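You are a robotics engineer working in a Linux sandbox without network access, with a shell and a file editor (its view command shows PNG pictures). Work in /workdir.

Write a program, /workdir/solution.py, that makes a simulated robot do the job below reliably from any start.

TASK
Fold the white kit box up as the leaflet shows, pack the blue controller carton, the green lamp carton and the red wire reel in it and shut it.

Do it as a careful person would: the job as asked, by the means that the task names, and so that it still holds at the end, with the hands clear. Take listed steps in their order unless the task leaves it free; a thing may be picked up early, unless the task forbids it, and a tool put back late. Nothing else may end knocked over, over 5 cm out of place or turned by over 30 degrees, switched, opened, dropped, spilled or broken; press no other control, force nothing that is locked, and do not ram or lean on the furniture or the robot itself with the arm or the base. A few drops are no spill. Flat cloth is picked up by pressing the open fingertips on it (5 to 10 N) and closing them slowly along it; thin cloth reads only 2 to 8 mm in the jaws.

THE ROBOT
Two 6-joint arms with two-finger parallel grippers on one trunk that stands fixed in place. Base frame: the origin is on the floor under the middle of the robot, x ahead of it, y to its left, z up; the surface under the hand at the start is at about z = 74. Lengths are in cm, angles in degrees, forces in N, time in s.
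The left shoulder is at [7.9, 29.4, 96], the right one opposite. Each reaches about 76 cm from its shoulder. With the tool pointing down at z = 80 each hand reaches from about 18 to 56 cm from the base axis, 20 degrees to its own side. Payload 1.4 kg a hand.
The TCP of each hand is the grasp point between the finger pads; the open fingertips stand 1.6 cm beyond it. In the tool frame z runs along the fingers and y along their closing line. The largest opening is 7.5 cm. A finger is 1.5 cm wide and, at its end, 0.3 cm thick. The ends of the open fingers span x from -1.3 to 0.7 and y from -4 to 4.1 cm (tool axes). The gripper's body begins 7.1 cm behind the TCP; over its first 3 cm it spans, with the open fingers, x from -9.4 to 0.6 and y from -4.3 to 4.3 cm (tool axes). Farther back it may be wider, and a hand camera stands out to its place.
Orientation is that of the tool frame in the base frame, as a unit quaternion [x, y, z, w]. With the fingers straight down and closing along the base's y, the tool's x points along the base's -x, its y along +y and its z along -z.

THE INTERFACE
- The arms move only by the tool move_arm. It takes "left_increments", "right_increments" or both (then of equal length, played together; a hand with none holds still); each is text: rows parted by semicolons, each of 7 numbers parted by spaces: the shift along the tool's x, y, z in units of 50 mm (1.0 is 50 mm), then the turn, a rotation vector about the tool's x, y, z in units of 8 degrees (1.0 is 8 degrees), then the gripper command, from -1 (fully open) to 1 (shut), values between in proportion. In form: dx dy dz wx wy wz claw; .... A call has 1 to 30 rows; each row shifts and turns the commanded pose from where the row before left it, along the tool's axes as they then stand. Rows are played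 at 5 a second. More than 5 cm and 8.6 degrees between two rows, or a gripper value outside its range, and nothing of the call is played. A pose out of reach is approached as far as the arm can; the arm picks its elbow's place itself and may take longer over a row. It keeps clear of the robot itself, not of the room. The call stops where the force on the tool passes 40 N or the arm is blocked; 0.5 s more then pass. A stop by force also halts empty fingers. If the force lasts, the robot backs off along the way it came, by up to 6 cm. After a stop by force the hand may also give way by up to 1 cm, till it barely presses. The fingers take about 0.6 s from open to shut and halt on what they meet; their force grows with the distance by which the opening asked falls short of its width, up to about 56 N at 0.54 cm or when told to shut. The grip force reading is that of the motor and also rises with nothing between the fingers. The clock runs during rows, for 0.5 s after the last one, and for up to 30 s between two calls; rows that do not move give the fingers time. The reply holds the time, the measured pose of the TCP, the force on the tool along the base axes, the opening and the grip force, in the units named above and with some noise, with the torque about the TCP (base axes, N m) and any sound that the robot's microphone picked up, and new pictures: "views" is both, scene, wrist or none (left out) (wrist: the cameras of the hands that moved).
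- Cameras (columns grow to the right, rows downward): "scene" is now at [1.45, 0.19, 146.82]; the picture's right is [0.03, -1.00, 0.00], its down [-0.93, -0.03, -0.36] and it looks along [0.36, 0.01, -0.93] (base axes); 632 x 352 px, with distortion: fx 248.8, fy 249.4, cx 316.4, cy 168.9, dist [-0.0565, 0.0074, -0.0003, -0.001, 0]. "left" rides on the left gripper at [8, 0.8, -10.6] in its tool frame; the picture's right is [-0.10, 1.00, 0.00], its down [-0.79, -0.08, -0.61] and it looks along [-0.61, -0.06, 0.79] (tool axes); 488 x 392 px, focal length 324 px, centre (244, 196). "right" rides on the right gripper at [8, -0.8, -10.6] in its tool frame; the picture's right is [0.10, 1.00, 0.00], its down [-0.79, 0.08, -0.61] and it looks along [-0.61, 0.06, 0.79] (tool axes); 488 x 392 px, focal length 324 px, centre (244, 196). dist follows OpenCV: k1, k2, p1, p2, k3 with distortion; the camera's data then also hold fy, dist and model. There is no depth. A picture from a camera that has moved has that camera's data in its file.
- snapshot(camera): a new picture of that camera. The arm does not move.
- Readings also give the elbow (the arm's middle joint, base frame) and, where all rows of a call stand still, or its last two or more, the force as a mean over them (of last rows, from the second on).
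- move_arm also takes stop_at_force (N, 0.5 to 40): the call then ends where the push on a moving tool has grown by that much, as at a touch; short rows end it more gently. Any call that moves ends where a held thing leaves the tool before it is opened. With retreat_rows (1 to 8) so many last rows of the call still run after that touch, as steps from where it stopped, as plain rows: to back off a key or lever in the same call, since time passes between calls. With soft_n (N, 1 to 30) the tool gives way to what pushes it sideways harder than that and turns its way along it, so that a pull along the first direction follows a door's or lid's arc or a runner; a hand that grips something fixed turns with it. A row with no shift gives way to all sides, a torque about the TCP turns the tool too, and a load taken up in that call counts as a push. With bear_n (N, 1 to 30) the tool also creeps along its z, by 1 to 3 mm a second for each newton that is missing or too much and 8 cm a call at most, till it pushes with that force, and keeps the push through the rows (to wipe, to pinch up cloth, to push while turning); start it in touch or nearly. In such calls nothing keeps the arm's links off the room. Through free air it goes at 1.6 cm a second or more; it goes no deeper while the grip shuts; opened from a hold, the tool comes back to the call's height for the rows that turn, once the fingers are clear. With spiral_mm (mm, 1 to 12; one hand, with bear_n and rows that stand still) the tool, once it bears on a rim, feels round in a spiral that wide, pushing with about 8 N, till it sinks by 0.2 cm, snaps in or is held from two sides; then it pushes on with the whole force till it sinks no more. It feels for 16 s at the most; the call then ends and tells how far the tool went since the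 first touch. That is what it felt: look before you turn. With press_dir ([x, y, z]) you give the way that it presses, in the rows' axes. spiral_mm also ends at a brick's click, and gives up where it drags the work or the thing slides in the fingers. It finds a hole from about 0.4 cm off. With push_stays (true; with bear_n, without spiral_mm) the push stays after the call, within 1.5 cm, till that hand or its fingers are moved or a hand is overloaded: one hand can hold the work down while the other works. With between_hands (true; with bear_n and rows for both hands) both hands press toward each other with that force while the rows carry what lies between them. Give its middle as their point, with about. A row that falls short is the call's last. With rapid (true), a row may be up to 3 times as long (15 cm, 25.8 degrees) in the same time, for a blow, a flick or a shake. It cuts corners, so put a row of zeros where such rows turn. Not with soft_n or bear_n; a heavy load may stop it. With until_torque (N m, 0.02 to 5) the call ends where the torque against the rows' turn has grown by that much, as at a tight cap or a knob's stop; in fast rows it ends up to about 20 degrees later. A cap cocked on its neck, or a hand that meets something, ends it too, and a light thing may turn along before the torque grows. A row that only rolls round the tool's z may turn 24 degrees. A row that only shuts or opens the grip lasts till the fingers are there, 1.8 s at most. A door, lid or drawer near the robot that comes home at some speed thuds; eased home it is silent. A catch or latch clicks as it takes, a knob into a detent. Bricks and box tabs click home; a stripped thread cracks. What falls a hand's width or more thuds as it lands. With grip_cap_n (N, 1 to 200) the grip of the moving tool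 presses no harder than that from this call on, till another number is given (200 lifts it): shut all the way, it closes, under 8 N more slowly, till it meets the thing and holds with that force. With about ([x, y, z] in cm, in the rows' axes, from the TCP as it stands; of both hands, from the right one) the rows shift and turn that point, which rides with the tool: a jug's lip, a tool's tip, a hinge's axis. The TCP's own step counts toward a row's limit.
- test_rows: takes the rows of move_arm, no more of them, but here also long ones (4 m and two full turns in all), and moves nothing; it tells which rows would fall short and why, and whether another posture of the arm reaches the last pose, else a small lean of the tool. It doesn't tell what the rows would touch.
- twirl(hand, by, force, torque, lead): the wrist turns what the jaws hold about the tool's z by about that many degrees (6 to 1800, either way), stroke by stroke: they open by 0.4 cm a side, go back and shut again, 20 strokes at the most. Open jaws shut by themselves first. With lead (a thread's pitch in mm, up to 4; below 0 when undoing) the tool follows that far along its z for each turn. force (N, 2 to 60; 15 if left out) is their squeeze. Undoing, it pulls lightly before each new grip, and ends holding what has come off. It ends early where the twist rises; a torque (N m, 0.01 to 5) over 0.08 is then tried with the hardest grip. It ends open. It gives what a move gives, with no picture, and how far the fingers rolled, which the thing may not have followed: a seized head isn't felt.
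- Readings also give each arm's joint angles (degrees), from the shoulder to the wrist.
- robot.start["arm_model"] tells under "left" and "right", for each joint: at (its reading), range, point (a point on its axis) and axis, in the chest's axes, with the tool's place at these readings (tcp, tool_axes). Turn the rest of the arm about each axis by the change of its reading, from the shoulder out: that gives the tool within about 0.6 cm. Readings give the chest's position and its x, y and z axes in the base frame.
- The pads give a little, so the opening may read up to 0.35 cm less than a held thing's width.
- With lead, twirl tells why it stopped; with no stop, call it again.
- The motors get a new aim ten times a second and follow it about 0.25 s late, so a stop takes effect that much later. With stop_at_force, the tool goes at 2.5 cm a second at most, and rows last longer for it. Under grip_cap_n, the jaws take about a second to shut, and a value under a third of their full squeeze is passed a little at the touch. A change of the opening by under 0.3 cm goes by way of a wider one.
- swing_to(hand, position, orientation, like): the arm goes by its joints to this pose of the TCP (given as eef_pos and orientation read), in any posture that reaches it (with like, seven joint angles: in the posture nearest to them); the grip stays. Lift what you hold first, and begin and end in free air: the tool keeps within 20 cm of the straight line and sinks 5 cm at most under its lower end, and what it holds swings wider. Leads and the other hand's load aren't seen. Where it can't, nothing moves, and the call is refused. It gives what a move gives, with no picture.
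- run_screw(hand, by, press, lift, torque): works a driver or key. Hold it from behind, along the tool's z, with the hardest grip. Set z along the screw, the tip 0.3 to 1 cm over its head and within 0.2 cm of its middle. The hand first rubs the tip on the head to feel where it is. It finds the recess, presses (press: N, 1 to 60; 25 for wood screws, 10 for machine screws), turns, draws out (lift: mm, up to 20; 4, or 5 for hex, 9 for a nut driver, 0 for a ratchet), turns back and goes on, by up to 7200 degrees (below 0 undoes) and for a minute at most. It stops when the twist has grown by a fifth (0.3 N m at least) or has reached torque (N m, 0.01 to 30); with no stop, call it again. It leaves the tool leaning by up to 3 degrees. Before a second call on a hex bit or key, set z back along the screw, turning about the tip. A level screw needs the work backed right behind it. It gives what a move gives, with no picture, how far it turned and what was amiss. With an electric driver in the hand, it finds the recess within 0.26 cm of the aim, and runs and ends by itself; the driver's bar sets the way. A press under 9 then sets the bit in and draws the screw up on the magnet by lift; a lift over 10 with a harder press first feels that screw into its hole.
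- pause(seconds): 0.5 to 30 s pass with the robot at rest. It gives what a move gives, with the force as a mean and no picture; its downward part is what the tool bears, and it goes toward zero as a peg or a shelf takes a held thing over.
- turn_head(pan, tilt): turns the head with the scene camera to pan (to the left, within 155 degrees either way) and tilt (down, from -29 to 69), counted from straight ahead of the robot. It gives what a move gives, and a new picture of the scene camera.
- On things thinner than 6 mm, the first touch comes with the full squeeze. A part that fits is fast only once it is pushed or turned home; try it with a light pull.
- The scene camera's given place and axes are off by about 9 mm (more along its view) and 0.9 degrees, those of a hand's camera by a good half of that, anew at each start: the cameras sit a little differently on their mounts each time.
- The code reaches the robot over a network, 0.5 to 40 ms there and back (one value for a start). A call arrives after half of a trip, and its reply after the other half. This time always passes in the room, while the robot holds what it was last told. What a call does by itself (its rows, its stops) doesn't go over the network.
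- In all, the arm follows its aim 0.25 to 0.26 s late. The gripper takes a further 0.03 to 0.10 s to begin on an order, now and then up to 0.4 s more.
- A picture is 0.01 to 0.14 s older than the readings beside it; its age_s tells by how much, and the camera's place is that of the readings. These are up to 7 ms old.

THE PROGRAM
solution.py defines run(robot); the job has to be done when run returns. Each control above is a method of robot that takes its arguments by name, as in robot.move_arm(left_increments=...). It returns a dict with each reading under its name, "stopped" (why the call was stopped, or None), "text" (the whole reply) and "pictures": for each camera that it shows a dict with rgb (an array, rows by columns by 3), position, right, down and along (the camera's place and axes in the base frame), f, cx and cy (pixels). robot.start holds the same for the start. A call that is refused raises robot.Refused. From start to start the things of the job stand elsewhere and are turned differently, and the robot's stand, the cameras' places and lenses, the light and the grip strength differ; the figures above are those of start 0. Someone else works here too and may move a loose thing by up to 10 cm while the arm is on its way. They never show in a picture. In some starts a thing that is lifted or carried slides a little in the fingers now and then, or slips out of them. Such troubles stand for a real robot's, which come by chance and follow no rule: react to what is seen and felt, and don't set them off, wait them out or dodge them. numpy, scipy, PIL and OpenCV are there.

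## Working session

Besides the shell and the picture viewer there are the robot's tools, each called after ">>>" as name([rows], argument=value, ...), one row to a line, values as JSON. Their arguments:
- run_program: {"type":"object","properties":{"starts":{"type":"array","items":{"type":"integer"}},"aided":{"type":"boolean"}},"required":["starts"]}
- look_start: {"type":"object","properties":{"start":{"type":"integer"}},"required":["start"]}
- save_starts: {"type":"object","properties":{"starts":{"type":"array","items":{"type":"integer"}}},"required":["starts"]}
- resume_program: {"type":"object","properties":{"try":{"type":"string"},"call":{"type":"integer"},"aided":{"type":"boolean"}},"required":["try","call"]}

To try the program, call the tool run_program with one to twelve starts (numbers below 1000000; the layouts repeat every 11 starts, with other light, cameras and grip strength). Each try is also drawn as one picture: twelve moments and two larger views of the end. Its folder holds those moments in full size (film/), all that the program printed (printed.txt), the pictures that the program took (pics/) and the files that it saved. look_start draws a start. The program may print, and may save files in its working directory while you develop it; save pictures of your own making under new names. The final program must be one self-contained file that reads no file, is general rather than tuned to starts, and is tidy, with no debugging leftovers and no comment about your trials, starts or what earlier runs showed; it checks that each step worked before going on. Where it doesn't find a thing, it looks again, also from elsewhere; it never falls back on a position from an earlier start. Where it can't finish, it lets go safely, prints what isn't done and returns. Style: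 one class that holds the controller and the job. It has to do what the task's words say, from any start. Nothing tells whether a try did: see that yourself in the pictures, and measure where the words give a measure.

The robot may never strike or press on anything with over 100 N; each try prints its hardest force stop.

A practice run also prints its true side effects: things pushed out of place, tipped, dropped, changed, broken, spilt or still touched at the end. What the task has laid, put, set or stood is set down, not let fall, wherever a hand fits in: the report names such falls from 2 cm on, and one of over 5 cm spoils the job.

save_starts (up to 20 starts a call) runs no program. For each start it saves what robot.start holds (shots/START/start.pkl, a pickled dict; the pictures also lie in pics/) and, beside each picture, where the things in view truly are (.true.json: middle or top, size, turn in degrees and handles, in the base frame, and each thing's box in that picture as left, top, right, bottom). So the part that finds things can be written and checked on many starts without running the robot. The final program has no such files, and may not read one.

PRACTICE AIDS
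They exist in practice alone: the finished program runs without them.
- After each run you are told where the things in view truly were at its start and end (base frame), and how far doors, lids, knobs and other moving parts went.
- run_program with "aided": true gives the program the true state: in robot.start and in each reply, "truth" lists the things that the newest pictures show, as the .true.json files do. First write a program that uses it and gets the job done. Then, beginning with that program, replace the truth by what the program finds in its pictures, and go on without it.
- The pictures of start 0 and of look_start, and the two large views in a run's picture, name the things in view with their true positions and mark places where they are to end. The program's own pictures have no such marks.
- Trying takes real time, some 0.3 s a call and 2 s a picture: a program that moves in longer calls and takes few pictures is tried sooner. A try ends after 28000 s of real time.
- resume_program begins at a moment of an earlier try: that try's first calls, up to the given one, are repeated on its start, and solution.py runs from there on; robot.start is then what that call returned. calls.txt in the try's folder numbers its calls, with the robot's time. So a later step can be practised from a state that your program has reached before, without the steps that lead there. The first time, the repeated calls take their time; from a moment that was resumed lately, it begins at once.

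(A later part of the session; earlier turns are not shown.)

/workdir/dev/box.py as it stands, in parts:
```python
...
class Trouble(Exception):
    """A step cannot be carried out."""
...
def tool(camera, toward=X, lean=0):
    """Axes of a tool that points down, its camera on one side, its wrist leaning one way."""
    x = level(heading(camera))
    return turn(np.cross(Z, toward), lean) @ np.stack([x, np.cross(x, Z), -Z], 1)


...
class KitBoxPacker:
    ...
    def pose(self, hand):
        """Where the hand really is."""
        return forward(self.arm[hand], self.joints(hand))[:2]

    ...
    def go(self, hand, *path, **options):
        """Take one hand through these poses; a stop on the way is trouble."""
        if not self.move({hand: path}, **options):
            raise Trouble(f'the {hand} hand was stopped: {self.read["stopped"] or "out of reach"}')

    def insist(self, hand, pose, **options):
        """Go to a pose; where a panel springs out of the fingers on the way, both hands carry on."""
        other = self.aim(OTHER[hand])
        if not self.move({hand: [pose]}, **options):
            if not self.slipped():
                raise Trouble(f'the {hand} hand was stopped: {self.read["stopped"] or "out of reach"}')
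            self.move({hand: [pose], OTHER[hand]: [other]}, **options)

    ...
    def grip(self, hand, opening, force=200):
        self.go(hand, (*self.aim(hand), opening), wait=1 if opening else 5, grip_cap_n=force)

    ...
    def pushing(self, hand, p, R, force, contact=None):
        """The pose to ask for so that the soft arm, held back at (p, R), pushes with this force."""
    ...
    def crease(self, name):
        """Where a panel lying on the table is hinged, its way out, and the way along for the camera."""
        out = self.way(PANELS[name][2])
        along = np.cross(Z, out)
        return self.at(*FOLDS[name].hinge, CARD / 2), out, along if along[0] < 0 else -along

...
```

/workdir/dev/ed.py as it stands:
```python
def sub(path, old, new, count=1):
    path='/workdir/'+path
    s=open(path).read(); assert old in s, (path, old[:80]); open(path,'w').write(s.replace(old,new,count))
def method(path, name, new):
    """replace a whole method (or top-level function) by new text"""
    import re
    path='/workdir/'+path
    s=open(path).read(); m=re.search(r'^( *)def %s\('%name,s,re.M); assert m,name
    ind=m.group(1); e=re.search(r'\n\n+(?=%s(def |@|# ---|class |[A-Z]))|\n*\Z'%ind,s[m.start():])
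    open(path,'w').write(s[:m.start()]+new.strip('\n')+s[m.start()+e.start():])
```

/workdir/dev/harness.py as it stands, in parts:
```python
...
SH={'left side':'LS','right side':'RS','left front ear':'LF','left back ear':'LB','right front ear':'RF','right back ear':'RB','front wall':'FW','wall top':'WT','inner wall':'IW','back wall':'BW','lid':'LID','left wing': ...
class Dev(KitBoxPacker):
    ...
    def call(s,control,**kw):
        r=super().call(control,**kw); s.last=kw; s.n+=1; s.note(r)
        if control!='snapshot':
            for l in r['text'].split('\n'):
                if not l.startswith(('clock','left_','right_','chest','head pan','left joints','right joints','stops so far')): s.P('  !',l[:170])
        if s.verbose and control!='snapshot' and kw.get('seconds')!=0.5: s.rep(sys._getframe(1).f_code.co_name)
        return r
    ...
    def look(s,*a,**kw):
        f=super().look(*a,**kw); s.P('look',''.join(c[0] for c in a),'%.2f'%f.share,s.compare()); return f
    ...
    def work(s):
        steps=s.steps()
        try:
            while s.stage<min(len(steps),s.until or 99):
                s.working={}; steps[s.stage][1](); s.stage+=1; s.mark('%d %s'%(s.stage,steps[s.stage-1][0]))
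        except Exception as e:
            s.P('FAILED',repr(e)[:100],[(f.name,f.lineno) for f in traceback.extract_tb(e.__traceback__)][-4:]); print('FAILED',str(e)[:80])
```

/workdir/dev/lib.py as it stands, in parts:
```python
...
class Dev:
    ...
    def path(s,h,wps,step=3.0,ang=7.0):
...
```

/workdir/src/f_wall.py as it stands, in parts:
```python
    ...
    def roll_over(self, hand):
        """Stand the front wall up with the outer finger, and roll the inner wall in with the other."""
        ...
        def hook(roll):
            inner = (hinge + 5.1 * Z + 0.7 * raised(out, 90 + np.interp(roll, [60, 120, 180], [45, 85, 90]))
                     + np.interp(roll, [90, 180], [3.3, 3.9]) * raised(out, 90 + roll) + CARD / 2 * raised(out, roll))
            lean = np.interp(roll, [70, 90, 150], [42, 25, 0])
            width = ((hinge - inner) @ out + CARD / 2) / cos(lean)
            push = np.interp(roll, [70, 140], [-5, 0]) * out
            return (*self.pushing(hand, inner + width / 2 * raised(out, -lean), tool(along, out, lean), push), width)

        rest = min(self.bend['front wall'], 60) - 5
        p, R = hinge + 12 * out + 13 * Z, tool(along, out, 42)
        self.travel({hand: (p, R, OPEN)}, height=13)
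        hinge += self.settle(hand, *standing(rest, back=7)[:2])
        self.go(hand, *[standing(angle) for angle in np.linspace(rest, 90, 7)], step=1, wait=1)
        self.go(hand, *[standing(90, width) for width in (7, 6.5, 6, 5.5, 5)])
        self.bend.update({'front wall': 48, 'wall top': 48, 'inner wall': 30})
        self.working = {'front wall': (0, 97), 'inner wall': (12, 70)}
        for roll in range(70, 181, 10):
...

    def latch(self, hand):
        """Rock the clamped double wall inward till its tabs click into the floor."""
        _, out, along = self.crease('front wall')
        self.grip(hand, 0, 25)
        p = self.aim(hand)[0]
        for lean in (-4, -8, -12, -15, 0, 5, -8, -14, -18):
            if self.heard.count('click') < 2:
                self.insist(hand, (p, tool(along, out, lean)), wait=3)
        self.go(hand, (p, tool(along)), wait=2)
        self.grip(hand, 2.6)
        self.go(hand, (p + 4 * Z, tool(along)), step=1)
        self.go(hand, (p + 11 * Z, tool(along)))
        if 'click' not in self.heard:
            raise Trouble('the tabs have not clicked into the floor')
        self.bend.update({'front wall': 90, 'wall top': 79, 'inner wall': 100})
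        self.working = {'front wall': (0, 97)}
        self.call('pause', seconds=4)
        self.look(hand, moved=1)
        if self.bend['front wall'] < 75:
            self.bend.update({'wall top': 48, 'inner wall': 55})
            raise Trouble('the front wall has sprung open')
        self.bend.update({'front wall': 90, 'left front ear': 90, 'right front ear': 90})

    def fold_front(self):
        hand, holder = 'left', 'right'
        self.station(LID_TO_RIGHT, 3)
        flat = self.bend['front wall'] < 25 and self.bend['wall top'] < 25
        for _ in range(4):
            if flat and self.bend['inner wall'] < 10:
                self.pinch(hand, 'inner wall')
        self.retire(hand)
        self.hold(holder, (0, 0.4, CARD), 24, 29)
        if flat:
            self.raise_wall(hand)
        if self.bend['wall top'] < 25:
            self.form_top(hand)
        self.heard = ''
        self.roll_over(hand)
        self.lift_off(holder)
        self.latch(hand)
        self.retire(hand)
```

```bash
cd /workdir; cat dev/ed.py; python3 - <<'EOF'
import sys; sys.path.insert(0,'dev')
from ed import *
sub('src/f_wall.py',"rest = min(self.bend['front wall'], 60) - 5","rest = min(self.bend['front wall'] - 5, 20)")
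method('src/f_wall.py','latch','''    def latch(self, hand):
        """Press the clamped double wall down and rock it inward till its tabs click into the floor."""
        _, out, along = self.crease('front wall')
        p = self.pose(hand)[0]
        for lean in (*range(0, -25, -4), -12, 0, *range(-8, -29, -4)):
            R = tool(along, out, lean)
            if self.heard.count('click') < 2:
                self.insist(hand, self.pushing(hand, p + 3 * (Z + R[:, 2]), R, -18 * Z), wait=1)
        self.insist(hand, (p, tool(along)), wait=2)
        self.grip(hand, 2.6)
        self.go(hand, (p + 4.5 * Z, tool(along)), step=1)
        self.go(hand, (p + 11 * Z, tool(along)))
        if 'click' not in self.heard:
            raise Trouble('the tabs have not clicked into the floor')
        self.bend.update({'front wall': 90, 'wall top': 79, 'inner wall': 100})
        self.working = {'front wall': (0, 97)}
        self.call('pause', seconds=4)
        self.look(hand, moved=1)
        if self.bend['front wall'] < 75:
            self.bend.update({'wall top': 48, 'inner wall': 55})
            raise Trouble('the front wall has sprung open')
        self.bend.update({'front wall': 90, 'left front ear': 90, 'right front ear': 90})
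''')
sub('src/f_wall.py',"""        self.heard = ''
        self.roll_over(hand)""","""        if self.bend['front wall'] < 75:
            self.heard = ''
        self.roll_over(hand)""")
EOF
python3 dev/build.py; cat src/g_pack.py src/h_lid.py src/d_items.py
cat > solution.py <<'EOF'
import sys; sys.path.insert(0,'/workdir/dev')
from harness import *
def run(robot):
    s=Dev(robot); s.verbose=True; s.watch=list(SH); s.work()
EOF
```

```text
def sub(path, old, new, count=1):
    path='/workdir/'+path
    s=open(path).read(); assert old in s, (path, old[:80]); open(path,'w').write(s.replace(old,new,count))
def method(path, name, new):
    """replace a whole method (or top-level function) by new text"""
    import re
    path='/workdir/'+path
    s=open(path).read(); m=re.search(r'^( *)def %s\('%name,s,re.M); assert m,name
    ind=m.group(1); e=re.search(r'\n\n+(?=%s(def |@|# ---|class |[A-Z]))|\n*\Z'%ind,s[m.start():])
    open(path,'w').write(s[:m.start()]+new.strip('\n')+s[m.start()+e.start():])

    # ---------------------------------------------------------------- the lid's panels and the packing

    def fold_flap(self):
        self.station(LID_TO_RIGHT, 3)
        self.fold_up('right', 'flap')

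    def fold_wing(self, side):
        self.station(LID_TO_ROBOT)
        self.fold_up(OTHER[side], side + ' wing')

    def packing_pose(self, name, hand, R):
        """The pose in which a hand that has taken an item with the axes R sets it down in the box."""
        x, y = PLACES[name]
        camera = self.way({BLUE: -SIDE[hand] * Y, GREEN: X, REEL: self.reel_end * Y}[name])
        return self.at(x, 0.25 + self.reel_end * y, CARD + 0.5), turn(Z, heading(camera) - heading(R[:, 0])) @ R

    def packing_grasp(self, name, grasps):
        for hand, R in grasps:
            p, axes = self.packing_pose(name, hand, R)
            if self.reachable(hand, [(p + 7 * Z, axes), (p, axes)]) == 2:
                return hand, R, R
        return None

    def inside(self, name, place):
        """Whether an item lies on the box's floor, clear of where the wings and the flap go."""
        x, y, _ = (vec(*place[:2], TABLE) - self.at(0, 0, 0)) @ turn(Z, self.box[2])
        half = vec(*ITEMS[name]) / 2
        reach = half if name == REEL else abs(turn(Z, place[2] - self.box[2])[:2, :2]) @ half
        return abs(x) + reach[0] < 8.0 and abs(y - 0.4) + reach[1] < 5.8

    def pack(self, name):
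        self.station(PACKING)
        self.locate(*self.loose)
        self.reel_end = self.reel_end or -np.sign(self.items[REEL][1])
        hand, taken = self.pick(name, lambda grasps: self.packing_grasp(name, grasps))
        p, R = self.packing_pose(name, hand, taken)
        self.travel({hand: (vec(*p[:2], TABLE + 6.9), R, 0)}, height=6.9)
        self.check_place(hand)
        view = self.view(hand)
        view.mask[:] = 0
        tip = self.pose(hand)[0]
        seen = self.find_item(view, name, tip[2] - TABLE - 0.45)
        if seen is None or norm(seen[:2] - tip[:2]) > 2.5:
            raise Trouble(f'the {name} has shifted in the fingers')
        p, R = self.packing_pose(name, hand, taken)
        along = level(heading(R[:, 0]))
        p -= along * (along[:2] @ (seen[:2] - tip[:2]))
        self.release(hand, p + self.settle(hand, p + 6.1 * Z, R), R)
        seen = self.find_item(self.view(hand), name, CARD)
        self.retire(hand)
        if seen is None:
            seen = self.find_item(self.view('scene'), name, CARD)
        if seen is None or not self.inside(name, seen):
            raise Trouble(f'the {name} does not lie in its place in the box')
        self.loose.remove(name)

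    # ---------------------------------------------------------------- the lid

    def lift_lid(self, hand):
        """Lift the lid by a wing, which breaks the back wall's crease, and let it sink back."""
        hinge, out = self.at(0, 6.65, CARD / 2), self.way(Y)

        def wing(angle):
            return hinge + self.way(8.2 * X) + 11.5 * raised(out, angle) + 1.7 * raised(out, angle + 90), tool(out)

        p, R = wing(self.bend['back wall'])
        self.travel({hand: (p + 4.5 * Z, R, 3.5)}, height=9)
        self.go(hand, (p + self.settle(hand, p + 3.3 * Z, R), R), stop_at_force=12)
        self.working['back wall'] = 0, 97
        self.grip(hand, 0, 12)
        self.go(hand, *[wing(angle) for angle in np.linspace(self.bend['back wall'], 58, 8)], step=1.2)
        self.call('pause', seconds=1.5)
        self.bend['back wall'] = 20
        self.go(hand, *[wing(angle) for angle in np.linspace(58, 24, 4)], step=1.2)
        self.grip(hand, 3)
        self.go(hand, (wing(24)[0] + 4.5 * Z, R), (self.at(6, 24, 16), tool(out + self.way(X), out, 20)))
        self.look(hand)

    def on_lid(self, angle, push=0.0):
        """The pose and the force of the open hand, one fingertip on the lid that stands at this angle.

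        From 144 degrees on, the other fingertip backs the back wall against a push on the flap.
        """
        out = self.way(Y)
        normal, lean = raised(out, angle + 90), min(44, 188 - angle)
        tip = (self.at(0, 6.65, CARD / 2) + 5.1 * raised(out, min(angle, 90))
               + np.interp(angle, [110, 144, 182], [7.5, 6.7, 7.3]) * raised(out, angle) - 0.2 * normal)
        force = (19 / 7 if angle > 90 else 19 / 12) * normal
        force -= max(0, push + force @ out) * out
        return tip + OPEN / 2 * raised(out, -lean), tool(self.way(X), out, lean), force

    def on_flap(self, angle, bend):
        """The pose and the force of a fingertip that keeps the flap bent, clear of the front wall."""
        out = self.way(Y)
        corner = self.at(0, 6.65, 5.25) + 12.25 * raised(out, angle)
        radius, normal = min(3.0, corner[2] - TABLE - 6.4), raised(out, angle + bend + 90)
        p = corner + radius * raised(out, angle + bend) - 0.35 * normal
        return p, tool(self.way(X), -out, 35), 0.3 * max(0, bend - 58) / radius * normal

    def swing_lid(self, hand):
        """Get under the lid, stand the back wall up and bring the lid over the box."""
        hinge, out = self.at(0, 6.65, CARD / 2), self.way(Y)
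        R = tool(self.way(X), out, 42)

        def flank(angle, width=0):
            p = hinge + 17.15 * raised(out, angle) + 4 * R[:, 2] - (0.96 + width / 2) * raised(out, 138)
            return p, R, width

        self.go(hand, (self.at(0, 30, 12), R, 0), grip_cap_n=200)
        p = flank(18)[0]
        self.go(hand, (p + 5 * out, R), (p, R), step=2)
        self.bend.update({'back wall': 51, 'lid': 50})
        self.go(hand, *[flank(angle) for angle in (30, 40, 50, 58)],
                *[flank(58, width) for width in np.linspace(1, OPEN, 7)], step=1.2)
        self.lead[hand] = np.zeros(3)
        self.follow(hand, *[self.on_lid(angle) for angle in (70, 80, 90, 100, 112, 124, 134)])
        self.steer({hand: self.on_lid(143)}, 0.5, limit=15)

    def tuck(self, hand, pusher):
        """Bend the flap in with one hand, so that it passes inside the front wall as the lid comes down."""
        out = self.way(Y)
        p, R, _ = self.on_flap(148, 15)
        held, axes = self.pose(hand)
        self.go(hand, (held + 0.7 * Z, axes), (self.at(0, -11, 8), R), (self.at(0, -11, 13), R), step=1)
        self.lead[hand] = self.settle(hand, p, R)
        for angle, bend in ((148, 50), (148, 65), (148, 80), (148, 92), (149, 102), (152, 105), (156, 105),
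                            (160, 104), (165, 102)):
            goal = self.on_flap(angle, bend)
            self.steer({hand: goal, pusher: self.on_lid(angle, goal[2] @ out)}, 0.5, limit=15)
        p = self.pose(hand)[0]
        self.move({hand: [(p - 2 * out + 0.5 * Z, R), (self.at(0, -14, 11), R)],
                   pusher: [self.pushing(pusher, *self.on_lid(167))]}, step=1)

    def press_lid(self, hand):
        for angle in (172, 178, 185):
            self.steer({hand: self.on_lid(angle)}, 0.6, limit=17)
        self.call('pause', seconds=3)
        p, R = self.aim(hand)
        self.go(hand, (p + 0.5 * self.way(Y) + 5 * Z, R), step=1)

    def lid_angle(self):
        """The lid's angle from lying open, by a new look; once swung over, it is shut or sprung back."""
        if self.bend['back wall'] > 35:
            self.working = {'back wall': (0, 97), 'lid': (0, 100)}
            self.choose({'back wall': 88, 'lid': 94, 'flap': 86},
                        *[{'back wall': 49, 'lid': angle, 'flap': 65} for angle in (5, 25, 40, 55)])
        self.look()
        return self.bend['back wall'] + self.bend['lid']

    def shut_lid(self):
        hand, holder = 'right', 'left'
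        angle = self.lid_angle()
        if angle < 160:
            self.station(PACKING, 4)
            self.hold(holder, (0, -6.3, 5.4), 26, 32, 4 * self.way(Y))
            for _ in range(3):
                if self.bend['back wall'] < 12:
                    self.lift_lid(hand)
            self.swing_lid(hand)
            self.tuck(holder, hand)
        else:
            p, R, _ = self.on_lid(angle - 5)
            self.travel({hand: (p + 2 * Z, R, OPEN)}, height=12)
        self.press_lid(hand)
        self.retire(*HANDS)
        self.call('pause', seconds=10)
        if self.lid_angle() < 175:
            raise Trouble('the lid does not stay shut')
    def locate(self, *names):
        """Find these items from the head, and if need be from other places with the hands."""
        missing = set(names)
        for x, y in ((None, None), (28, 46), (42, 22), (28, 14)):
            cameras = ['scene']
            if x is not None:
                self.travel({hand: (vec(x, y * SIDE[hand], TABLE + 19), tool(-X), OPEN) for hand in HANDS})
                cameras += HANDS
            for camera in cameras:
                view = self.view(camera) if missing else None
                for name in sorted(missing):
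                    place = self.find_item(view, name)
                    if place is not None:
                        self.items[name] = place
                        missing.remove(name)
            if not missing:
                return self.retire(*HANDS) if x is not None else None
        raise Trouble('not found: ' + ', '.join(sorted(missing)))

    # ---------------------------------------------------------------- carrying the items

    def grasps(self, name):
        """The hands and axes that can take an item across its width, the most upright first."""
        x, y, yaw = self.items[name]
        for lean in (0, 8, -8, 16, -16):
            for hand in sorted(HANDS, key=lambda hand: -SIDE[hand] * y):
                inward = unit((self.arm[hand].point[0] - (x, y, 0)) * [1, 1, 0])
                ways = [inward, -X, Y, -Y] if name == REEL else [level(yaw), -level(yaw)]
                for camera in sorted(ways, key=lambda way: -way @ inward):
                    R = tool(camera, camera, lean)
                    if self.reachable(hand, [(vec(x, y, TABLE + z), R) for z in (5, 0.5, 8)], OPEN) == 3:
                        yield hand, R

    def draw_in(self, name):
        """Press on an item that lies too near or too far for a grasp and slide it into reach."""
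        p = vec(*self.items[name][:2], TABLE + ITEM_HEIGHT)
        hand = 'left' if p[1] > 0 else 'right'
        way = unit((self.home(hand)[0] + 6 * X - p) * [1, 1, 0]) if p[0] > 35 else X
        for lean in (15, 30, 0):
            for camera in (-X, -Y * SIDE[hand]):
                R = tool(camera, way, lean)
                if self.reachable(hand, [(p + 6 * Z, R), (p, R), (p + 7 * way, R)]) == 3:
                    self.travel({hand: (p + 2 * Z, R, 0)}, height=7, grip_cap_n=200)
                    asked = self.press(hand, p, R, 7)
                    self.go(hand, *[self.pushing(hand, p + k * way, R, -asked * Z) for k in range(1, 8)])
                    self.go(hand, (p + 7 * way + Z, R), step=0.3)
                    return self.retire(hand)
        raise Trouble(f'the {name} is out of reach')

    def pick(self, name, choose):
        """Take an item. `choose` turns the possible grasps into a hand, its axes and a plan."""
        hand = None
        for _ in range(5):
            before, last = self.items[name], hand
            choice = choose(self.grasps(name))
            hand = choice and choice[0]
            if last not in (None, hand):
                self.retire(last)
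            if choice is None:
                self.draw_in(name)
                self.locate(name)
                continue
            hand, R, plan = choice
            self.travel({hand: (vec(*before[:2], TABLE + 6), R, OPEN)}, height=8, grip_cap_n=200)
            seen = self.find_item(self.view(hand), name)
            if seen is None:
                self.retire(hand)
                self.locate(name)
                continue
            self.items[name] = seen
            twist = wrap(2 * (seen[2] - before[2])) / 2
            if norm((seen - before)[:2]) < 1.2 and abs(twist) < 8:
                break
        else:
            raise Trouble(f'the {name} cannot be taken')
        p, R = vec(*seen[:2], TABLE + 0.45), turn(Z, twist) @ R
        self.go(hand, (p + self.settle(hand, p + 2.3 * Z, R), R), stop_at_force=14)
        self.grip(hand, 0, 14)
        if abs(self.width(hand) + 0.1 - ITEMS[name][1]) > 0.45:
            raise Trouble(f'the {name} is not between the fingers')
        self.carrying = hand, p, R
        return hand, plan

    def release(self, hand, p, R):
        """Set a held item down with the fingertips at p, let go of it and rise."""
        self.move({hand: [(p, R)]}, step=1, stop_at_force=12)
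        p, R = self.aim(hand)
        if p[2] > TABLE + 1.6:
            raise Trouble('something is in the way of the item')
        self.carrying = None
        self.grip(hand, min(OPEN, self.width(hand) + 0.9))
        self.go(hand, (p - 2.5 * R[:, 2], R), (p - 2.5 * R[:, 2] + 5 * Z, R), step=2)

    def parking_place(self, name, grasps):
        """A grasp, and a free place for the item beside the working area with the tool's axes there."""
        outline = edge_points(panel_frames(self.box, self.bend), np.arange(0, len(EDGE_POINT), 8))
        others = [place[:2] for other, place in self.items.items() if other != name]
        for hand, R in grasps:
            axes = turn(Z, 180 - heading(R[:, 0])) @ R
            for y in (38, 41, 44):
                for x in sorted(np.arange(max(self.table_edge + 7, 27), 52), key=lambda x: abs(x - 33)):
                    p = vec(x, y * SIDE[hand], TABLE + 0.55)
                    if (np.linalg.norm(outline - p, axis=1).min() > 7
                            and all(norm(p[:2] - other) > 10 for other in others)
                            and self.reachable(hand, [(p, axes), (p + 8 * Z, axes)]) == 2):
                        return hand, R, (p, axes)
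        return None

    def park(self, name):
        hand, (p, R) = self.pick(name, lambda grasps: self.parking_place(name, grasps))
        line = np.linspace(self.items[name][:2], p[:2], 20)
        blocked = any(np.linalg.norm(line - place[:2], axis=1).min() < 9
                      for other, place in self.items.items() if other != name)
        height = 3.2 if blocked else 1.8
        self.travel({hand: (vec(*p[:2], TABLE + height), R, 0)}, height=height)
        self.release(hand, p, R)
        seen = self.find_item(self.view(hand), name)
        self.retire(hand)
        if seen is None or abs(seen[1]) < 34:
            raise Trouble(f'the {name} has not arrived at the side')
        self.items[name] = seen

    def clear_table(self):
        """Put aside all items that lie where the box is to be worked on."""
        for _ in range(len(self.loose) + 3):
            self.locate(*self.loose)
            near = [name for name in self.loose if abs(self.items[name][1]) < 34]
            if not near:
                return
            self.park(max(near, key=lambda name: abs(self.items[name][1])))
        raise Trouble('the table cannot be cleared')

    # ---------------------------------------------------------------- moving the box

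    def slide(self, spots, to):
        """Press on the flat blank at these spots and draw it toward the pose `to`."""
        axes = {hand: tool(-X, SIDE[hand] * Y, 12) for hand in spots}
        self.travel({hand: (spots[hand] + 2 * Z, axes[hand], 0) for hand in spots}, height=7, grip_cap_n=200)
        asked = {hand: self.press(hand, spots[hand], axes[hand], 9) for hand in spots}
        origin, change = self.at(0, 0, 0), to - self.box
        change += (14 * np.sign(change[2]) * Z if len(spots) > 1 else 1.5 * unit(change))  # the arms give
        paths = {hand: [] for hand in spots}
        for part in np.linspace(0, 1, int(norm(change[:2]) + abs(change[2]) / 5) + 3):
            for hand, spot in spots.items():
                p = origin + part * vec(*change[:2], 0) + turn(Z, part * change[2]) @ (spot - origin)
                paths[hand].append(self.pushing(hand, p, axes[hand], -asked[hand] * Z))
        if not self.move(paths, wait=1):
            raise Trouble('the blank does not slide')
        self.move({hand: [(path[-1][0] + (TABLE + 1.3 - path[-1][0][2]) * Z, axes[hand])]
                   for hand, path in paths.items()}, step=0.3)
        self.box = to
        self.retire(*spots)

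    def facing_away(self):
        return vec(max(min(36, self.leaflet - 32), self.table_edge + 6), 0, -90)

    def line_up(self, goal):
        """Slide the flat blank one stroke toward a pose: with one hand to shift it, with two to turn it."""
        shift, spin = (goal - self.box)[:2], wrap(goal[2] - self.box[2])
        middle = self.at(0, 0, CARD)
        if norm(shift) > 6 or abs(spin) < 5:
            hand = 'left' if middle[1] > 0 else 'right'
            spot = middle + 4 * unit((self.arm[hand].point[0] - middle) * [1, 1, 0])
            self.slide({hand: spot}, vec(*goal[:2], self.box[2]))
        else:
            spin = spin / np.ceil(abs(spin) / 46)
            self.slide({hand: middle + 10.5 * SIDE[hand] * level(90 - spin / 2) for hand in HANDS},
                       vec(*goal[:2], self.box[2] + spin))
        self.look(moved=2)
```

>>> resume_program(try="066_start0", call=461, aided=true)

```text
start 0: the program ran to its end; ended at 1448 s after 451 calls; force stops 0; side effects: none; picture: runs/070_start0/film.png
truly, at the start (base frame, cm): white kit box middle [41.4, 5.3, 74.1], turned -72.0 degrees; blue controller carton middle [48.2, 29.4, 74.9], turned 101.0 degrees; white kit box inside top [41.6, 5.4, 74.3], turned -72.0 degrees; green lamp carton middle [53.8, -11.6, 74.9], turned 55.0 degrees; red wire reel middle [38.1, -16.1, 74.9], turned -119.0 degrees; white kit box left side middle [38.0, 16.0, 74.1], turned to -0.0 degrees (shut 90.0, open 0.0); white kit box left front ear middle [29.2, 13.2, 74.1], turned to -0.0 degrees (shut 90.0, open 0.0); white kit box left back ear middle [46.8, 18.8, 74.1], turned to 0.0 degrees (shut 90.0, open 0.0); white kit box front wall middle [32.6, 2.5, 74.1], turned to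 -0.0 degrees (shut 90.0, open 0.0); white kit box wall top middle [29.9, 1.7, 74.1], turned to -0.0 degrees (shut 90.0, open 0.0); white kit box back wall middle [50.2, 8.1, 74.1], turned to -0.0 degrees (shut 90.0, open 0.0); white kit box inner wall middle [27.1, 0.8, 74.1], turned to -0.0 degrees (shut 90.0, open 0.0); white kit box left lid wing middle [55.7, 20.4, 74.1], turned to 0.0 degrees (shut 90.0, open 0.0); white kit box lid middle [58.5, 10.7, 74.1], turned to -0.0 degrees (shut 90.0, open 0.0); white kit box right side middle [44.8, -5.4, 74.1], turned to -0.0 degrees (shut 90.0, open 0.0); white kit box right front ear middle [36.0, -8.2, 74.1], turned to -0.0 degrees (shut 90.0, open 0.0)
truly, at the end (base frame, cm): white kit box middle [36.2, 2.7, 74.1], turned 179.0 degrees; blue controller carton middle [40.1, 2.1, 75.2], turned 90.0 degrees; white kit box inside top [36.2, 2.5, 74.3], turned 179.0 degrees; green lamp carton middle [33.5, 4.7, 75.2], turned -2.0 degrees; red wire reel middle [32.8, -0.3, 75.2], turned -40.0 degrees; white kit box wall top middle [36.3, 9.0, 79.3], turned to 77.0 degrees (shut 90.0, open 0.0); white kit box front wall middle [36.3, 9.4, 76.7], turned to 89.6 degrees (shut 90.0, open 0.0); white kit box inner wall middle [36.3, 8.7, 76.9], turned to 102.0 degrees (shut 90.0, open 0.0); white kit box lid flap middle [36.3, 8.2, 76.6], turned to 85.0 degrees (shut 90.0, open 0.0); white kit box back wall middle [36.1, -4.1, 76.7], turned to 87.7 degrees (shut 90.0, open 0.0); white kit box right back ear middle [30.3, -3.6, 76.7], turned to 89.5 degrees (shut 90.0, open 0.0); white kit box lid middle [36.2, 2.0, 79.0], turned to 94.8 degrees (shut 90.0, open 0.0); white kit box left back ear middle [41.9, -3.7, 76.7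], turned to 89.5 degrees (shut 90.0, open 0.0); white kit box right side middle [27.5, 2.8, 76.7], turned to 89.8 degrees (shut 90.0, open 0.0); white kit box left side middle [44.9, 2.6, 76.7], turned to 89.9 degrees (shut 90.0, open 0.0); white kit box left lid wing middle [44.2, 2.1, 77.1], turned to 95.1 degrees (shut 90.0, open 0.0)
truly, parts that move: white kit box left side turns from 90 (shut) to 0 (open) degrees: -0 at the start, -0 to 90 on the way, 89.9 at the end; white kit box left front ear turns from 90 (shut) to 0 (open) degrees: -0 at the start, -0 to 97.1 on the way, 90.7 at the end; white kit box left back ear turns from 90 (shut) to 0 (open) degrees: 0 at the start, 0 to 91.2 on the way, 89.5 at the end; white kit box front wall turns from 90 (shut) to 0 (open) degrees: -0 at the start, -0.2 to 90.9 on the way, 89.6 at the end; white kit box wall top turns from 90 (shut) to 0 (open) degrees: -0 at the start, -1.6 to 81.5 on the way, 77 at the end; white kit box back wall turns from 90 (shut) to 0 (open) degrees: -0 at the start, -0.1 to 90.5 on the way, 87.7 at the end; white kit box inner wall turns from 90 (shut) to 0 (open) degrees: -0 at the start, -0 to 110.7 on the way, 102 at the end; white kit box left lid wing turns from 90 (shut) to 0 (open) degrees: 0 at the start, 0 to 167.2 on the way, 95.1 at the end
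```

```bash
cd /workdir; grep -E "MARK|TROUBLE|!|FAILED" runs/070_start0/log.txt | cut -c1-150; nproc; free -g | head -2; cat dev/sum.sh
```

```text
481   ! stopped in row 3 (left hand): the held thing left the tool; the commanded pose is now the measured one
539   ! stopped in row 1 (left hand): the held thing left the tool; the commanded pose is now the measured one
541   ! stopped in row 1 (left hand): the held thing left the tool; the commanded pose is now the measured one
555   ! heard: click, click
565 MARK 6 fold the double front wall clock 930.4 real 143
620 MARK 7 fold the flap clock 1012.4 real 202
696 MARK 8 fold the right wing clock 1123.8 real 291
757 MARK 9 fold the left wing clock 1210.2 real 357
797 MARK 10 pack the blue controller carton clock 1273.2 real 407
824 MARK 11 pack the green lamp carton clock 1310.2 real 432
848 MARK 12 pack the red wire reel clock 1343.6 real 456
912 MARK 13 shut the lid clock 1447.8 real 548
2
               total        used        free      shared  buff/cache   available
Mem:               3           0           3           0           0           3
#!/bin/bash
for d in /workdir/runs/$1_*; do echo "== $(basename $d) $(grep MARK $d/log.txt | tail -1)"; grep -E "TROUBLE|FAILED" $d/log.txt | cut -c1-${2:-150}; done
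```

View /workdir/runs/070_start0/film.png

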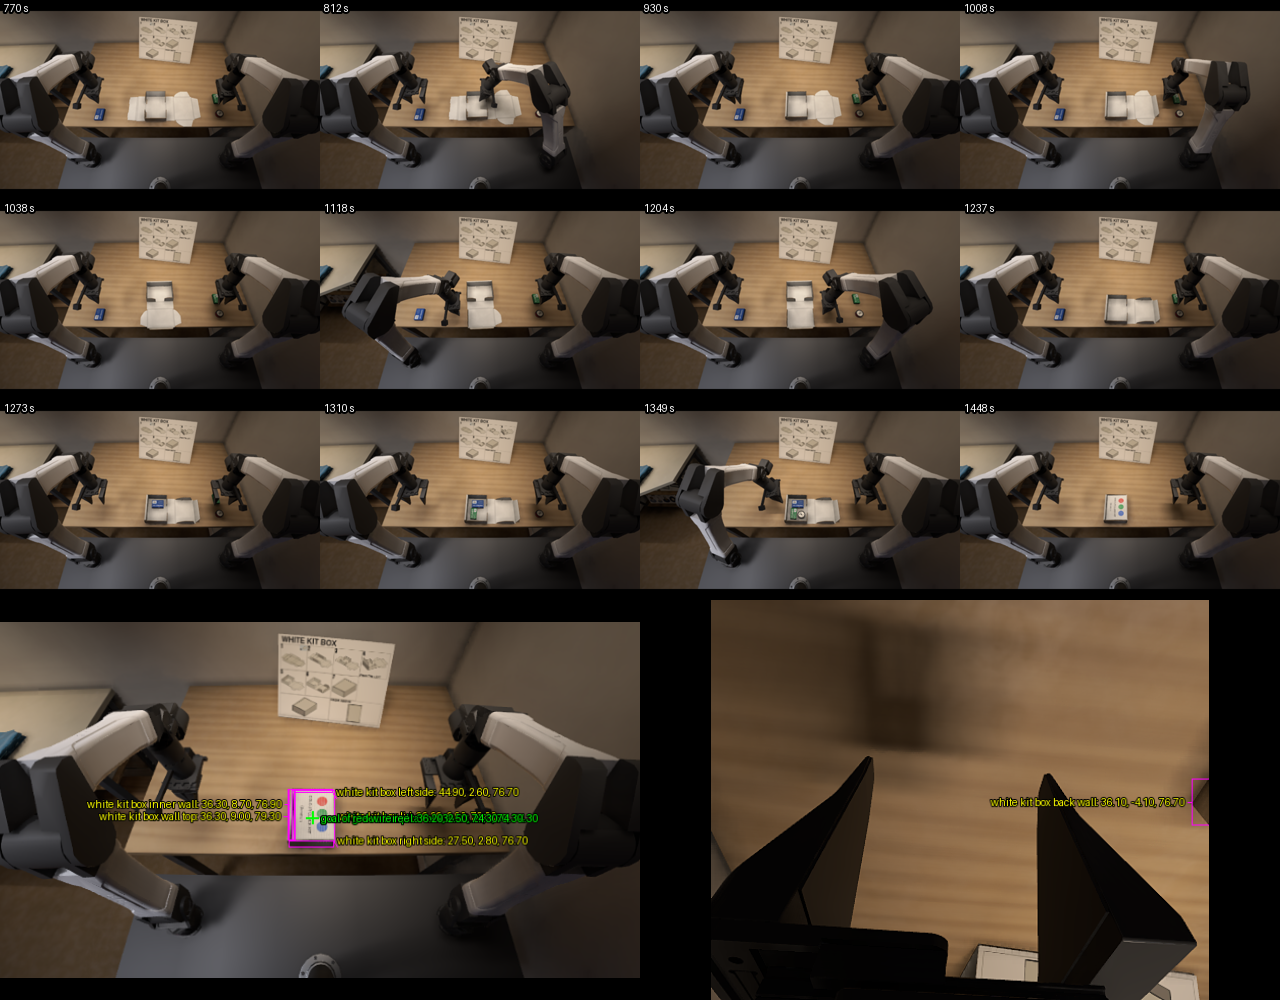

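```bash
cd /workdir; cp dev/box.py dev/box_070.py
```

```text
(no output)
```

>>> run_program(starts=[1,7,9,10], aided=true)

```text
start 1: the program ran to its end; ended at 1484 s after 935 calls; force stops 0; side effects: none; picture: runs/071_start1/film.png
truly, at the start (base frame, cm): white kit box middle [33.1, 9.7, 74.1], turned -116.0 degrees; blue controller carton middle [40.9, 30.3, 74.9], turned -129.0 degrees; white kit box inside top [33.2, 9.6, 74.3], turned -116.0 degrees; green lamp carton middle [27.9, -28.6, 74.9], turned 153.0 degrees; red wire reel middle [37.9, -25.2, 74.9], turned -120.0 degrees; white kit box front wall middle [24.8, 13.8, 74.1], turned to -0.0 degrees (shut 90.0, open 0.0); white kit box wall top middle [22.2, 15.0, 74.1], turned to -0.0 degrees (shut 90.0, open 0.0); white kit box right side middle [28.2, -0.4, 74.1], turned to -0.0 degrees (shut 90.0, open 0.0); white kit box inner wall middle [19.6, 16.3, 74.1], turned to -0.0 degrees (shut 90.0, open 0.0); white kit box right front ear middle [19.8, 3.7, 74.1], turned to -0.0 degrees (shut 90.0, open 0.0); white kit box right back ear middle [36.4, -4.4, 74.1], turned to 0.0 degrees (shut 90.0, open 0.0); white kit box left front ear middle [29.7, 23.8, 74.1], turned to -0.0 degrees (shut 90.0, open 0.0); white kit box left side middle [38.0, 19.8, 74.1], turned to -0.0 degrees (shut 90.0, open 0.0); white kit box back wall middle [41.4, 5.7, 74.1], turned to -0.0 degrees (shut 90.0, open 0.0); white kit box right lid wing middle [45.0, -7.3, 74.1], turned to 0.0 degrees (shut 90.0, open 0.0); white kit box left back ear middle [46.2, 15.8, 74.1], turned to 0.0 degrees (shut 90.0, open 0.0)
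truly, at the end (base frame, cm): white kit box middle [36.4, 0.4, 74.1], turned 176.0 degrees; blue controller carton middle [40.0, 0.0, 75.2], turned 86.0 degrees; white kit box inside top [36.4, 0.3, 74.3], turned 176.0 degrees; green lamp carton middle [33.7, 2.6, 75.2], turned 176.0 degrees; red wire reel middle [32.5, -1.8, 75.2], turned -32.0 degrees; white kit box wall top middle [36.8, 6.8, 79.3], turned to 75.6 degrees (shut 90.0, open 0.0); white kit box front wall middle [36.9, 7.1, 76.7], turned to 89.6 degrees (shut 90.0, open 0.0); white kit box inner wall middle [36.8, 6.4, 76.9], turned to 103.4 degrees (shut 90.0, open 0.0); white kit box lid flap middle [36.8, 5.9, 76.6], turned to 84.8 degrees (shut 90.0, open 0.0); white kit box back wall middle [35.9, -6.3, 76.7], turned to 87.7 degrees (shut 90.0, open 0.0); white kit box right back ear middle [30.2, -5.5, 76.7], turned to 89.5 degrees (shut 90.0, open 0.0); white kit box left back ear middle [41.7, -6.3, 76.7], turned to 89.5 degrees (shut 90.0, open 0.0); white kit box lid middle [36.3, -0.3, 79.0], turned to 94.9 degrees (shut 90.0, open 0.0); white kit box right side middle [27.8, 1.0, 76.7], turned to 89.8 degrees (shut 90.0, open 0.0); white kit box left side middle [45.0, -0.2, 76.7], turned to 90.6 degrees (shut 90.0, open 0.0); white kit box left lid wing middle [44.5, -0.6, 77.1], turned to 91.7 degrees (shut 90.0, open 0.0)
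truly, parts that move: white kit box front wall turns from 90 (shut) to 0 (open) degrees: -0 at the start, -0.2 to 90.8 on the way, 89.6 at the end; white kit box wall top turns from 90 (shut) to 0 (open) degrees: -0 at the start, -1.1 to 85.5 on the way, 75.6 at the end; white kit box right side turns from 90 (shut) to 0 (open) degrees: -0 at the start, -0 to 155.5 on the way, 89.8 at the end; white kit box inner wall turns from 90 (shut) to 0 (open) degrees: -0 at the start, -0 to 110.4 on the way, 103.4 at the end; white kit box right front ear turns from 90 (shut) to 0 (open) degrees: -0 at the start, -60.5 to 159.2 on the way, 89.6 at the end; white kit box right back ear turns from 90 (shut) to 0 (open) degrees: 0 at the start, -60.4 to 159 on the way, 89.5 at the end; white kit box left front ear turns from 90 (shut) to 0 (open) degrees: -0 at the start, -31.4 to 156.8 on the way, 89.6 at the end; white kit box left side turns from 90 (shut) to 0 (open) degrees: -0 at the start, -0 to 147.8 on the way, 90.6 at the end

start 7: the program ran to its end; ended at 1495 s after 937 calls; force stops 0; side effects: none; picture: runs/071_start7/film.png
truly, at the start (base frame, cm): white kit box middle [49.0, -3.1, 74.1], turned -178.0 degrees; blue controller carton middle [34.0, 22.0, 74.9], turned 58.0 degrees; white kit box inside top [49.0, -3.2, 74.3], turned -178.0 degrees; green lamp carton middle [30.5, -11.0, 74.9], turned 61.0 degrees; red wire reel middle [38.3, -33.2, 74.9], turned 127.0 degrees; white kit box right lid wing middle [39.4, -21.6, 74.1], turned to 0.0 degrees (shut 90.0, open 0.0); white kit box right back ear middle [38.1, -12.6, 74.1], turned to 0.0 degrees (shut 90.0, open 0.0); white kit box lid middle [49.5, -21.0, 74.1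], turned to -0.0 degrees (shut 90.0, open 0.0); white kit box right side middle [37.8, -3.4, 74.1], turned to -0.0 degrees (shut 90.0, open 0.0); white kit box back wall middle [49.3, -12.3, 74.1], turned to -0.0 degrees (shut 90.0, open 0.0); white kit box lid flap middle [49.7, -29.2, 74.1], turned to 0.0 degrees (shut 90.0, open 0.0); white kit box right front ear middle [37.6, 5.9, 74.1], turned to -0.0 degrees (shut 90.0, open 0.0); white kit box left lid wing middle [59.6, -21.0, 74.1], turned to 0.0 degrees (shut 90.0, open 0.0); white kit box left back ear middle [60.5, -11.9, 74.1], turned to 0.0 degrees (shut 90.0, open 0.0); white kit box wall top middle [48.7, 9.0, 74.1], turned to -0.0 degrees (shut 90.0, open 0.0); white kit box inner wall middle [48.6, 11.9, 74.1], turned to -0.0 degrees (shut 90.0, open 0.0)
truly, at the end (base frame, cm): white kit box middle [36.2, 2.6, 74.1], turned 180.0 degrees; blue controller carton middle [40.0, 2.6, 75.2], turned -90.0 degrees; white kit box inside top [36.2, 2.4, 74.3], turned 180.0 degrees; green lamp carton middle [32.9, 4.8, 75.2], turned 0.0 degrees; red wire reel middle [33.0, -0.3, 75.2], turned -122.0 degrees; white kit box wall top middle [36.2, 9.0, 79.3], turned to 76.9 degrees (shut 90.0, open 0.0); white kit box front wall middle [36.3, 9.3, 76.7], turned to 89.6 degrees (shut 90.0, open 0.0); white kit box inner wall middle [36.2, 8.6, 76.9], turned to 102.1 degrees (shut 90.0, open 0.0); white kit box lid flap middle [36.2, 8.1, 76.8], turned to 85.8 degrees (shut 90.0, open 0.0); white kit box back wall middle [36.2, -4.1, 76.7], turned to 87.6 degrees (shut 90.0, open 0.0); white kit box right back ear middle [30.4, -3.7, 76.7], turned to 89.5 degrees (shut 90.0, open 0.0); white kit box lid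 middle [36.2, 1.9, 79.1], turned to 94.0 degrees (shut 90.0, open 0.0); white kit box left back ear middle [42.0, -3.8, 76.7], turned to 89.5 degrees (shut 90.0, open 0.0); white kit box right side middle [27.6, 2.6, 76.7], turned to 89.8 degrees (shut 90.0, open 0.0); white kit box right lid wing middle [28.0, 2.2, 77.2], turned to 89.5 degrees (shut 90.0, open 0.0); white kit box left lid wing middle [44.3, 2.1, 77.2], turned to 94.7 degrees (shut 90.0, open 0.0)
truly, parts that move: white kit box right lid wing turns from 90 (shut) to 0 (open) degrees: 0 at the start, 0 to 159.8 on the way, 89.5 at the end; white kit box right back ear turns from 90 (shut) to 0 (open) degrees: 0 at the start, -56.4 to 160 on the way, 89.5 at the end; white kit box lid turns from 90 (shut) to 0 (open) degrees: -0 at the start, -2 to 94 on the way, 94 at the end; white kit box right side turns from 90 (shut) to 0 (open) degrees: -0 at the start, -0 to 154.3 on the way, 89.8 at the end; white kit box back wall turns from 90 (shut) to 0 (open) degrees: -0 at the start, -4.2 to 90.5 on the way, 87.6 at the end; white kit box lid flap turns from 90 (shut) to 0 (open) degrees: 0 at the start, 0 to 132.2 on the way, 85.8 at the end; white kit box right front ear turns from 90 (shut) to 0 (open) degrees: -0 at the start, -56.5 to 159.3 on the way, 89.6 at the end; white kit box left lid wing turns from 90 (shut) to 0 (open) degrees: 0 at the start, 0 to 166.8 on the way, 94.7 at the end

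start 9: the program ran to its end; ended at 1488 s after 933 calls; force stops 2, the hardest at 40 N; side effects: none; picture: runs/071_start9/film.png
truly, at the start (base frame, cm): white kit box middle [52.8, -9.4, 74.1], turned -26.0 degrees; blue controller carton middle [35.3, 11.2, 74.9], turned 138.0 degrees; white kit box inside top [52.9, -9.2, 74.3], turned -26.0 degrees; green lamp carton middle [34.2, 0.1, 74.9], turned 168.0 degrees; red wire reel middle [30.2, -31.0, 74.9], turned 76.0 degrees; white kit box left front ear middle [38.6, -12.7, 74.1], turned to -0.0 degrees (shut 90.0, open 0.0); white kit box inner wall middle [46.1, -22.8, 74.1], turned to -0.0 degrees (shut 90.0, open 0.0); white kit box wall top middle [47.4, -20.2, 74.1], turned to -0.0 degrees (shut 90.0, open 0.0); white kit box front wall middle [48.7, -17.6, 74.1], turned to -0.0 degrees (shut 90.0, open 0.0); white kit box left side middle [42.7, -4.4, 74.1], turned to -0.0 degrees (shut 90.0, open 0.0); white kit box right front ear middle [58.7, -22.6, 74.1], turned to -0.0 degrees (shut 90.0, open 0.0); white kit box left back ear middle [46.8, 3.8, 74.1], turned to 0.0 degrees (shut 90.0, open 0.0); white kit box right side middle [62.8, -14.3, 74.1], turned to -0.0 degrees (shut 90.0, open 0.0); white kit box back wall middle [56.9, -1.1, 74.1], turned to -0.0 degrees (shut 90.0, open 0.0); white kit box right back ear middle [66.9, -6.1, 74.1], turned to 0.0 degrees (shut 90.0, open 0.0); white kit box left lid wing middle [51.8, 11.5, 74.1], turned to 0.0 degrees (shut 90.0, open 0.0)
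truly, at the end (base frame, cm): white kit box middle [35.6, 2.1, 74.1], turned 178.0 degrees; blue controller carton middle [39.6, 1.5, 75.2], turned 88.0 degrees; white kit box inside top [35.6, 1.9, 74.3], turned 178.0 degrees; green lamp carton middle [32.7, 4.3, 75.2], turned 177.0 degrees; red wire reel middle [32.0, -0.9, 75.2], turned -178.0 degrees; white kit box wall top middle [35.8, 8.4, 79.3], turned to 76.6 degrees (shut 90.0, open 0.0); white kit box front wall middle [35.8, 8.7, 76.7], turned to 89.6 degrees (shut 90.0, open 0.0); white kit box inner wall middle [35.8, 8.0, 76.9], turned to 102.4 degrees (shut 90.0, open 0.0); white kit box lid flap middle [35.8, 7.6, 76.7], turned to 85.3 degrees (shut 90.0, open 0.0); white kit box back wall middle [35.3, -4.7, 76.7], turned to 87.7 degrees (shut 90.0, open 0.0); white kit box right back ear middle [29.5, -4.0, 76.7], turned to 89.5 degrees (shut 90.0, open 0.0); white kit box left back ear middle [41.1, -4.5, 76.7], turned to 89.5 degrees (shut 90.0, open 0.0); white kit box lid middle [35.5, 1.4, 79.0], turned to 94.5 degrees (shut 90.0, open 0.0); white kit box right side middle [26.9, 2.4, 76.7], turned to 89.8 degrees (shut 90.0, open 0.0); white kit box right lid wing middle [27.3, 1.9, 77.1], turned to 89.4 degrees (shut 90.0, open 0.0); white kit box left side middle [44.2, 1.7, 76.7], turned to 90.1 degrees (shut 90.0, open 0.0)
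truly, parts that move: white kit box left front ear turns from 90 (shut) to 0 (open) degrees: -0 at the start, -41.4 to 155 on the way, 89.6 at the end; white kit box inner wall turns from 90 (shut) to 0 (open) degrees: -0 at the start, -0.1 to 110.1 on the way, 102.4 at the end; white kit box wall top turns from 90 (shut) to 0 (open) degrees: -0 at the start, -0.8 to 85.2 on the way, 76.6 at the end; white kit box front wall turns from 90 (shut) to 0 (open) degrees: -0 at the start, -2.4 to 91 on the way, 89.6 at the end; white kit box left side turns from 90 (shut) to 0 (open) degrees: -0 at the start, -0 to 150.2 on the way, 90.1 at the end; white kit box right front ear turns from 90 (shut) to 0 (open) degrees: -0 at the start, -29.6 to 159.4 on the way, 89.6 at the end; white kit box left back ear turns from 90 (shut) to 0 (open) degrees: 0 at the start, -41.3 to 155.7 on the way, 89.5 at the end; white kit box right side turns from 90 (shut) to 0 (open) degrees: -0 at the start, -0 to 147.4 on the way, 89.8 at the end

start 10: the program ran to its end; ended at 1468 s after 912 calls; force stops 0; side effects: none; picture: runs/071_start10/film.png
truly, at the start (base frame, cm): white kit box middle [41.7, -10.6, 74.1], turned -49.0 degrees; blue controller carton middle [23.9, 26.0, 74.9], turned -136.0 degrees; white kit box inside top [41.8, -10.5, 74.3], turned -49.0 degrees; green lamp carton middle [31.6, -44.0, 74.9], turned -171.0 degrees; red wire reel middle [43.5, -38.0, 74.9], turned -107.0 degrees; white kit box left side middle [34.4, -2.1, 74.1], turned to -0.0 degrees (shut 90.0, open 0.0); white kit box left front ear middle [27.4, -8.1, 74.1], turned to -0.0 degrees (shut 90.0, open 0.0); white kit box left back ear middle [41.4,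 3.8, 74.1], turned to 0.0 degrees (shut 90.0, open 0.0); white kit box front wall middle [34.6, -16.6, 74.1], turned to -0.0 degrees (shut 90.0, open 0.0); white kit box wall top middle [32.5, -18.5, 74.1], turned to -0.0 degrees (shut 90.0, open 0.0); white kit box back wall middle [48.7, -4.6, 74.1], turned to -0.0 degrees (shut 90.0, open 0.0); white kit box left lid wing middle [49.0, 8.9, 74.1], turned to 0.0 degrees (shut 90.0, open 0.0); white kit box inner wall middle [30.3, -20.4, 74.1], turned to -0.0 degrees (shut 90.0, open 0.0); white kit box lid middle [55.3, 1.0, 74.1], turned to -0.0 degrees (shut 90.0, open 0.0); white kit box right side middle [49.0, -19.2, 74.1], turned to -0.0 degrees (shut 90.0, open 0.0); white kit box right front ear middle [41.9, -25.2, 74.1], turned to -0.0 degrees (shut 90.0, open 0.0)
truly, at the end (base frame, cm): white kit box middle [35.7, 1.8, 74.1], turned 177.0 degrees; blue controller carton middle [39.6, 1.4, 75.2], turned 88.0 degrees; white kit box inside top [35.7, 1.7, 74.3], turned 177.0 degrees; green lamp carton middle [32.4, 4.1, 75.2], turned 178.0 degrees; red wire reel middle [32.1, -0.8, 75.2], turned -9.0 degrees; white kit box wall top middle [36.0, 8.2, 79.3], turned to 83.7 degrees (shut 90.0, open 0.0); white kit box front wall middle [36.0, 8.5, 76.7], turned to 89.5 degrees (shut 90.0, open 0.0); white kit box inner wall middle [35.9, 7.8, 76.8], turned to 95.5 degrees (shut 90.0, open 0.0); white kit box lid flap middle [35.9, 7.4, 76.7], turned to 85.5 degrees (shut 90.0, open 0.0); white kit box back wall middle [35.4, -4.9, 76.7], turned to 87.6 degrees (shut 90.0, open 0.0); white kit box right back ear middle [29.6, -4.2, 76.7], turned to 89.5 degrees (shut 90.0, open 0.0); white kit box left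 back ear middle [41.2, -4.8, 76.7], turned to 89.5 degrees (shut 90.0, open 0.0); white kit box lid middle [35.7, 1.1, 79.0], turned to 94.3 degrees (shut 90.0, open 0.0); white kit box right side middle [27.0, 2.2, 76.7], turned to 89.7 degrees (shut 90.0, open 0.0); white kit box right lid wing middle [27.5, 1.7, 77.1], turned to 90.0 degrees (shut 90.0, open 0.0); white kit box left side middle [44.3, 1.5, 76.7], turned to 89.9 degrees (shut 90.0, open 0.0)
truly, parts that move: white kit box left side turns from 90 (shut) to 0 (open) degrees: -0 at the start, -0 to 151 on the way, 89.9 at the end; white kit box left front ear turns from 90 (shut) to 0 (open) degrees: -0 at the start, -44.7 to 153.1 on the way, 90.4 at the end; white kit box left back ear turns from 90 (shut) to 0 (open) degrees: 0 at the start, -44.6 to 157.7 on the way, 89.5 at the end; white kit box front wall turns from 90 (shut) to 0 (open) degrees: -0 at the start, -2.4 to 90.6 on the way, 89.5 at the end; white kit box wall top turns from 90 (shut) to 0 (open) degrees: -0 at the start, -1.5 to 92.5 on the way, 83.7 at the end; white kit box back wall turns from 90 (shut) to 0 (open) degrees: -0 at the start, -4.9 to 90.5 on the way, 87.6 at the end; white kit box left lid wing turns from 90 (shut) to 0 (open) degrees: 0 at the start, 0 to 164.8 on the way, 93.4 at the end; white kit box inner wall turns from 90 (shut) to 0 (open) degrees: -0 at the start, -0 to 109.5 on the way, 95.5 at the end
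```

```bash
cd /workdir; dev/sum.sh 071
```

```text
== 071_start1 935 MARK 13 shut the lid clock 1484.1 real 1164
== 071_start10 912 MARK 13 shut the lid clock 1467.5 real 1137
== 071_start7 937 MARK 13 shut the lid clock 1494.9 real 1165
== 071_start9 933 MARK 13 shut the lid clock 1488.2 real 1161
```

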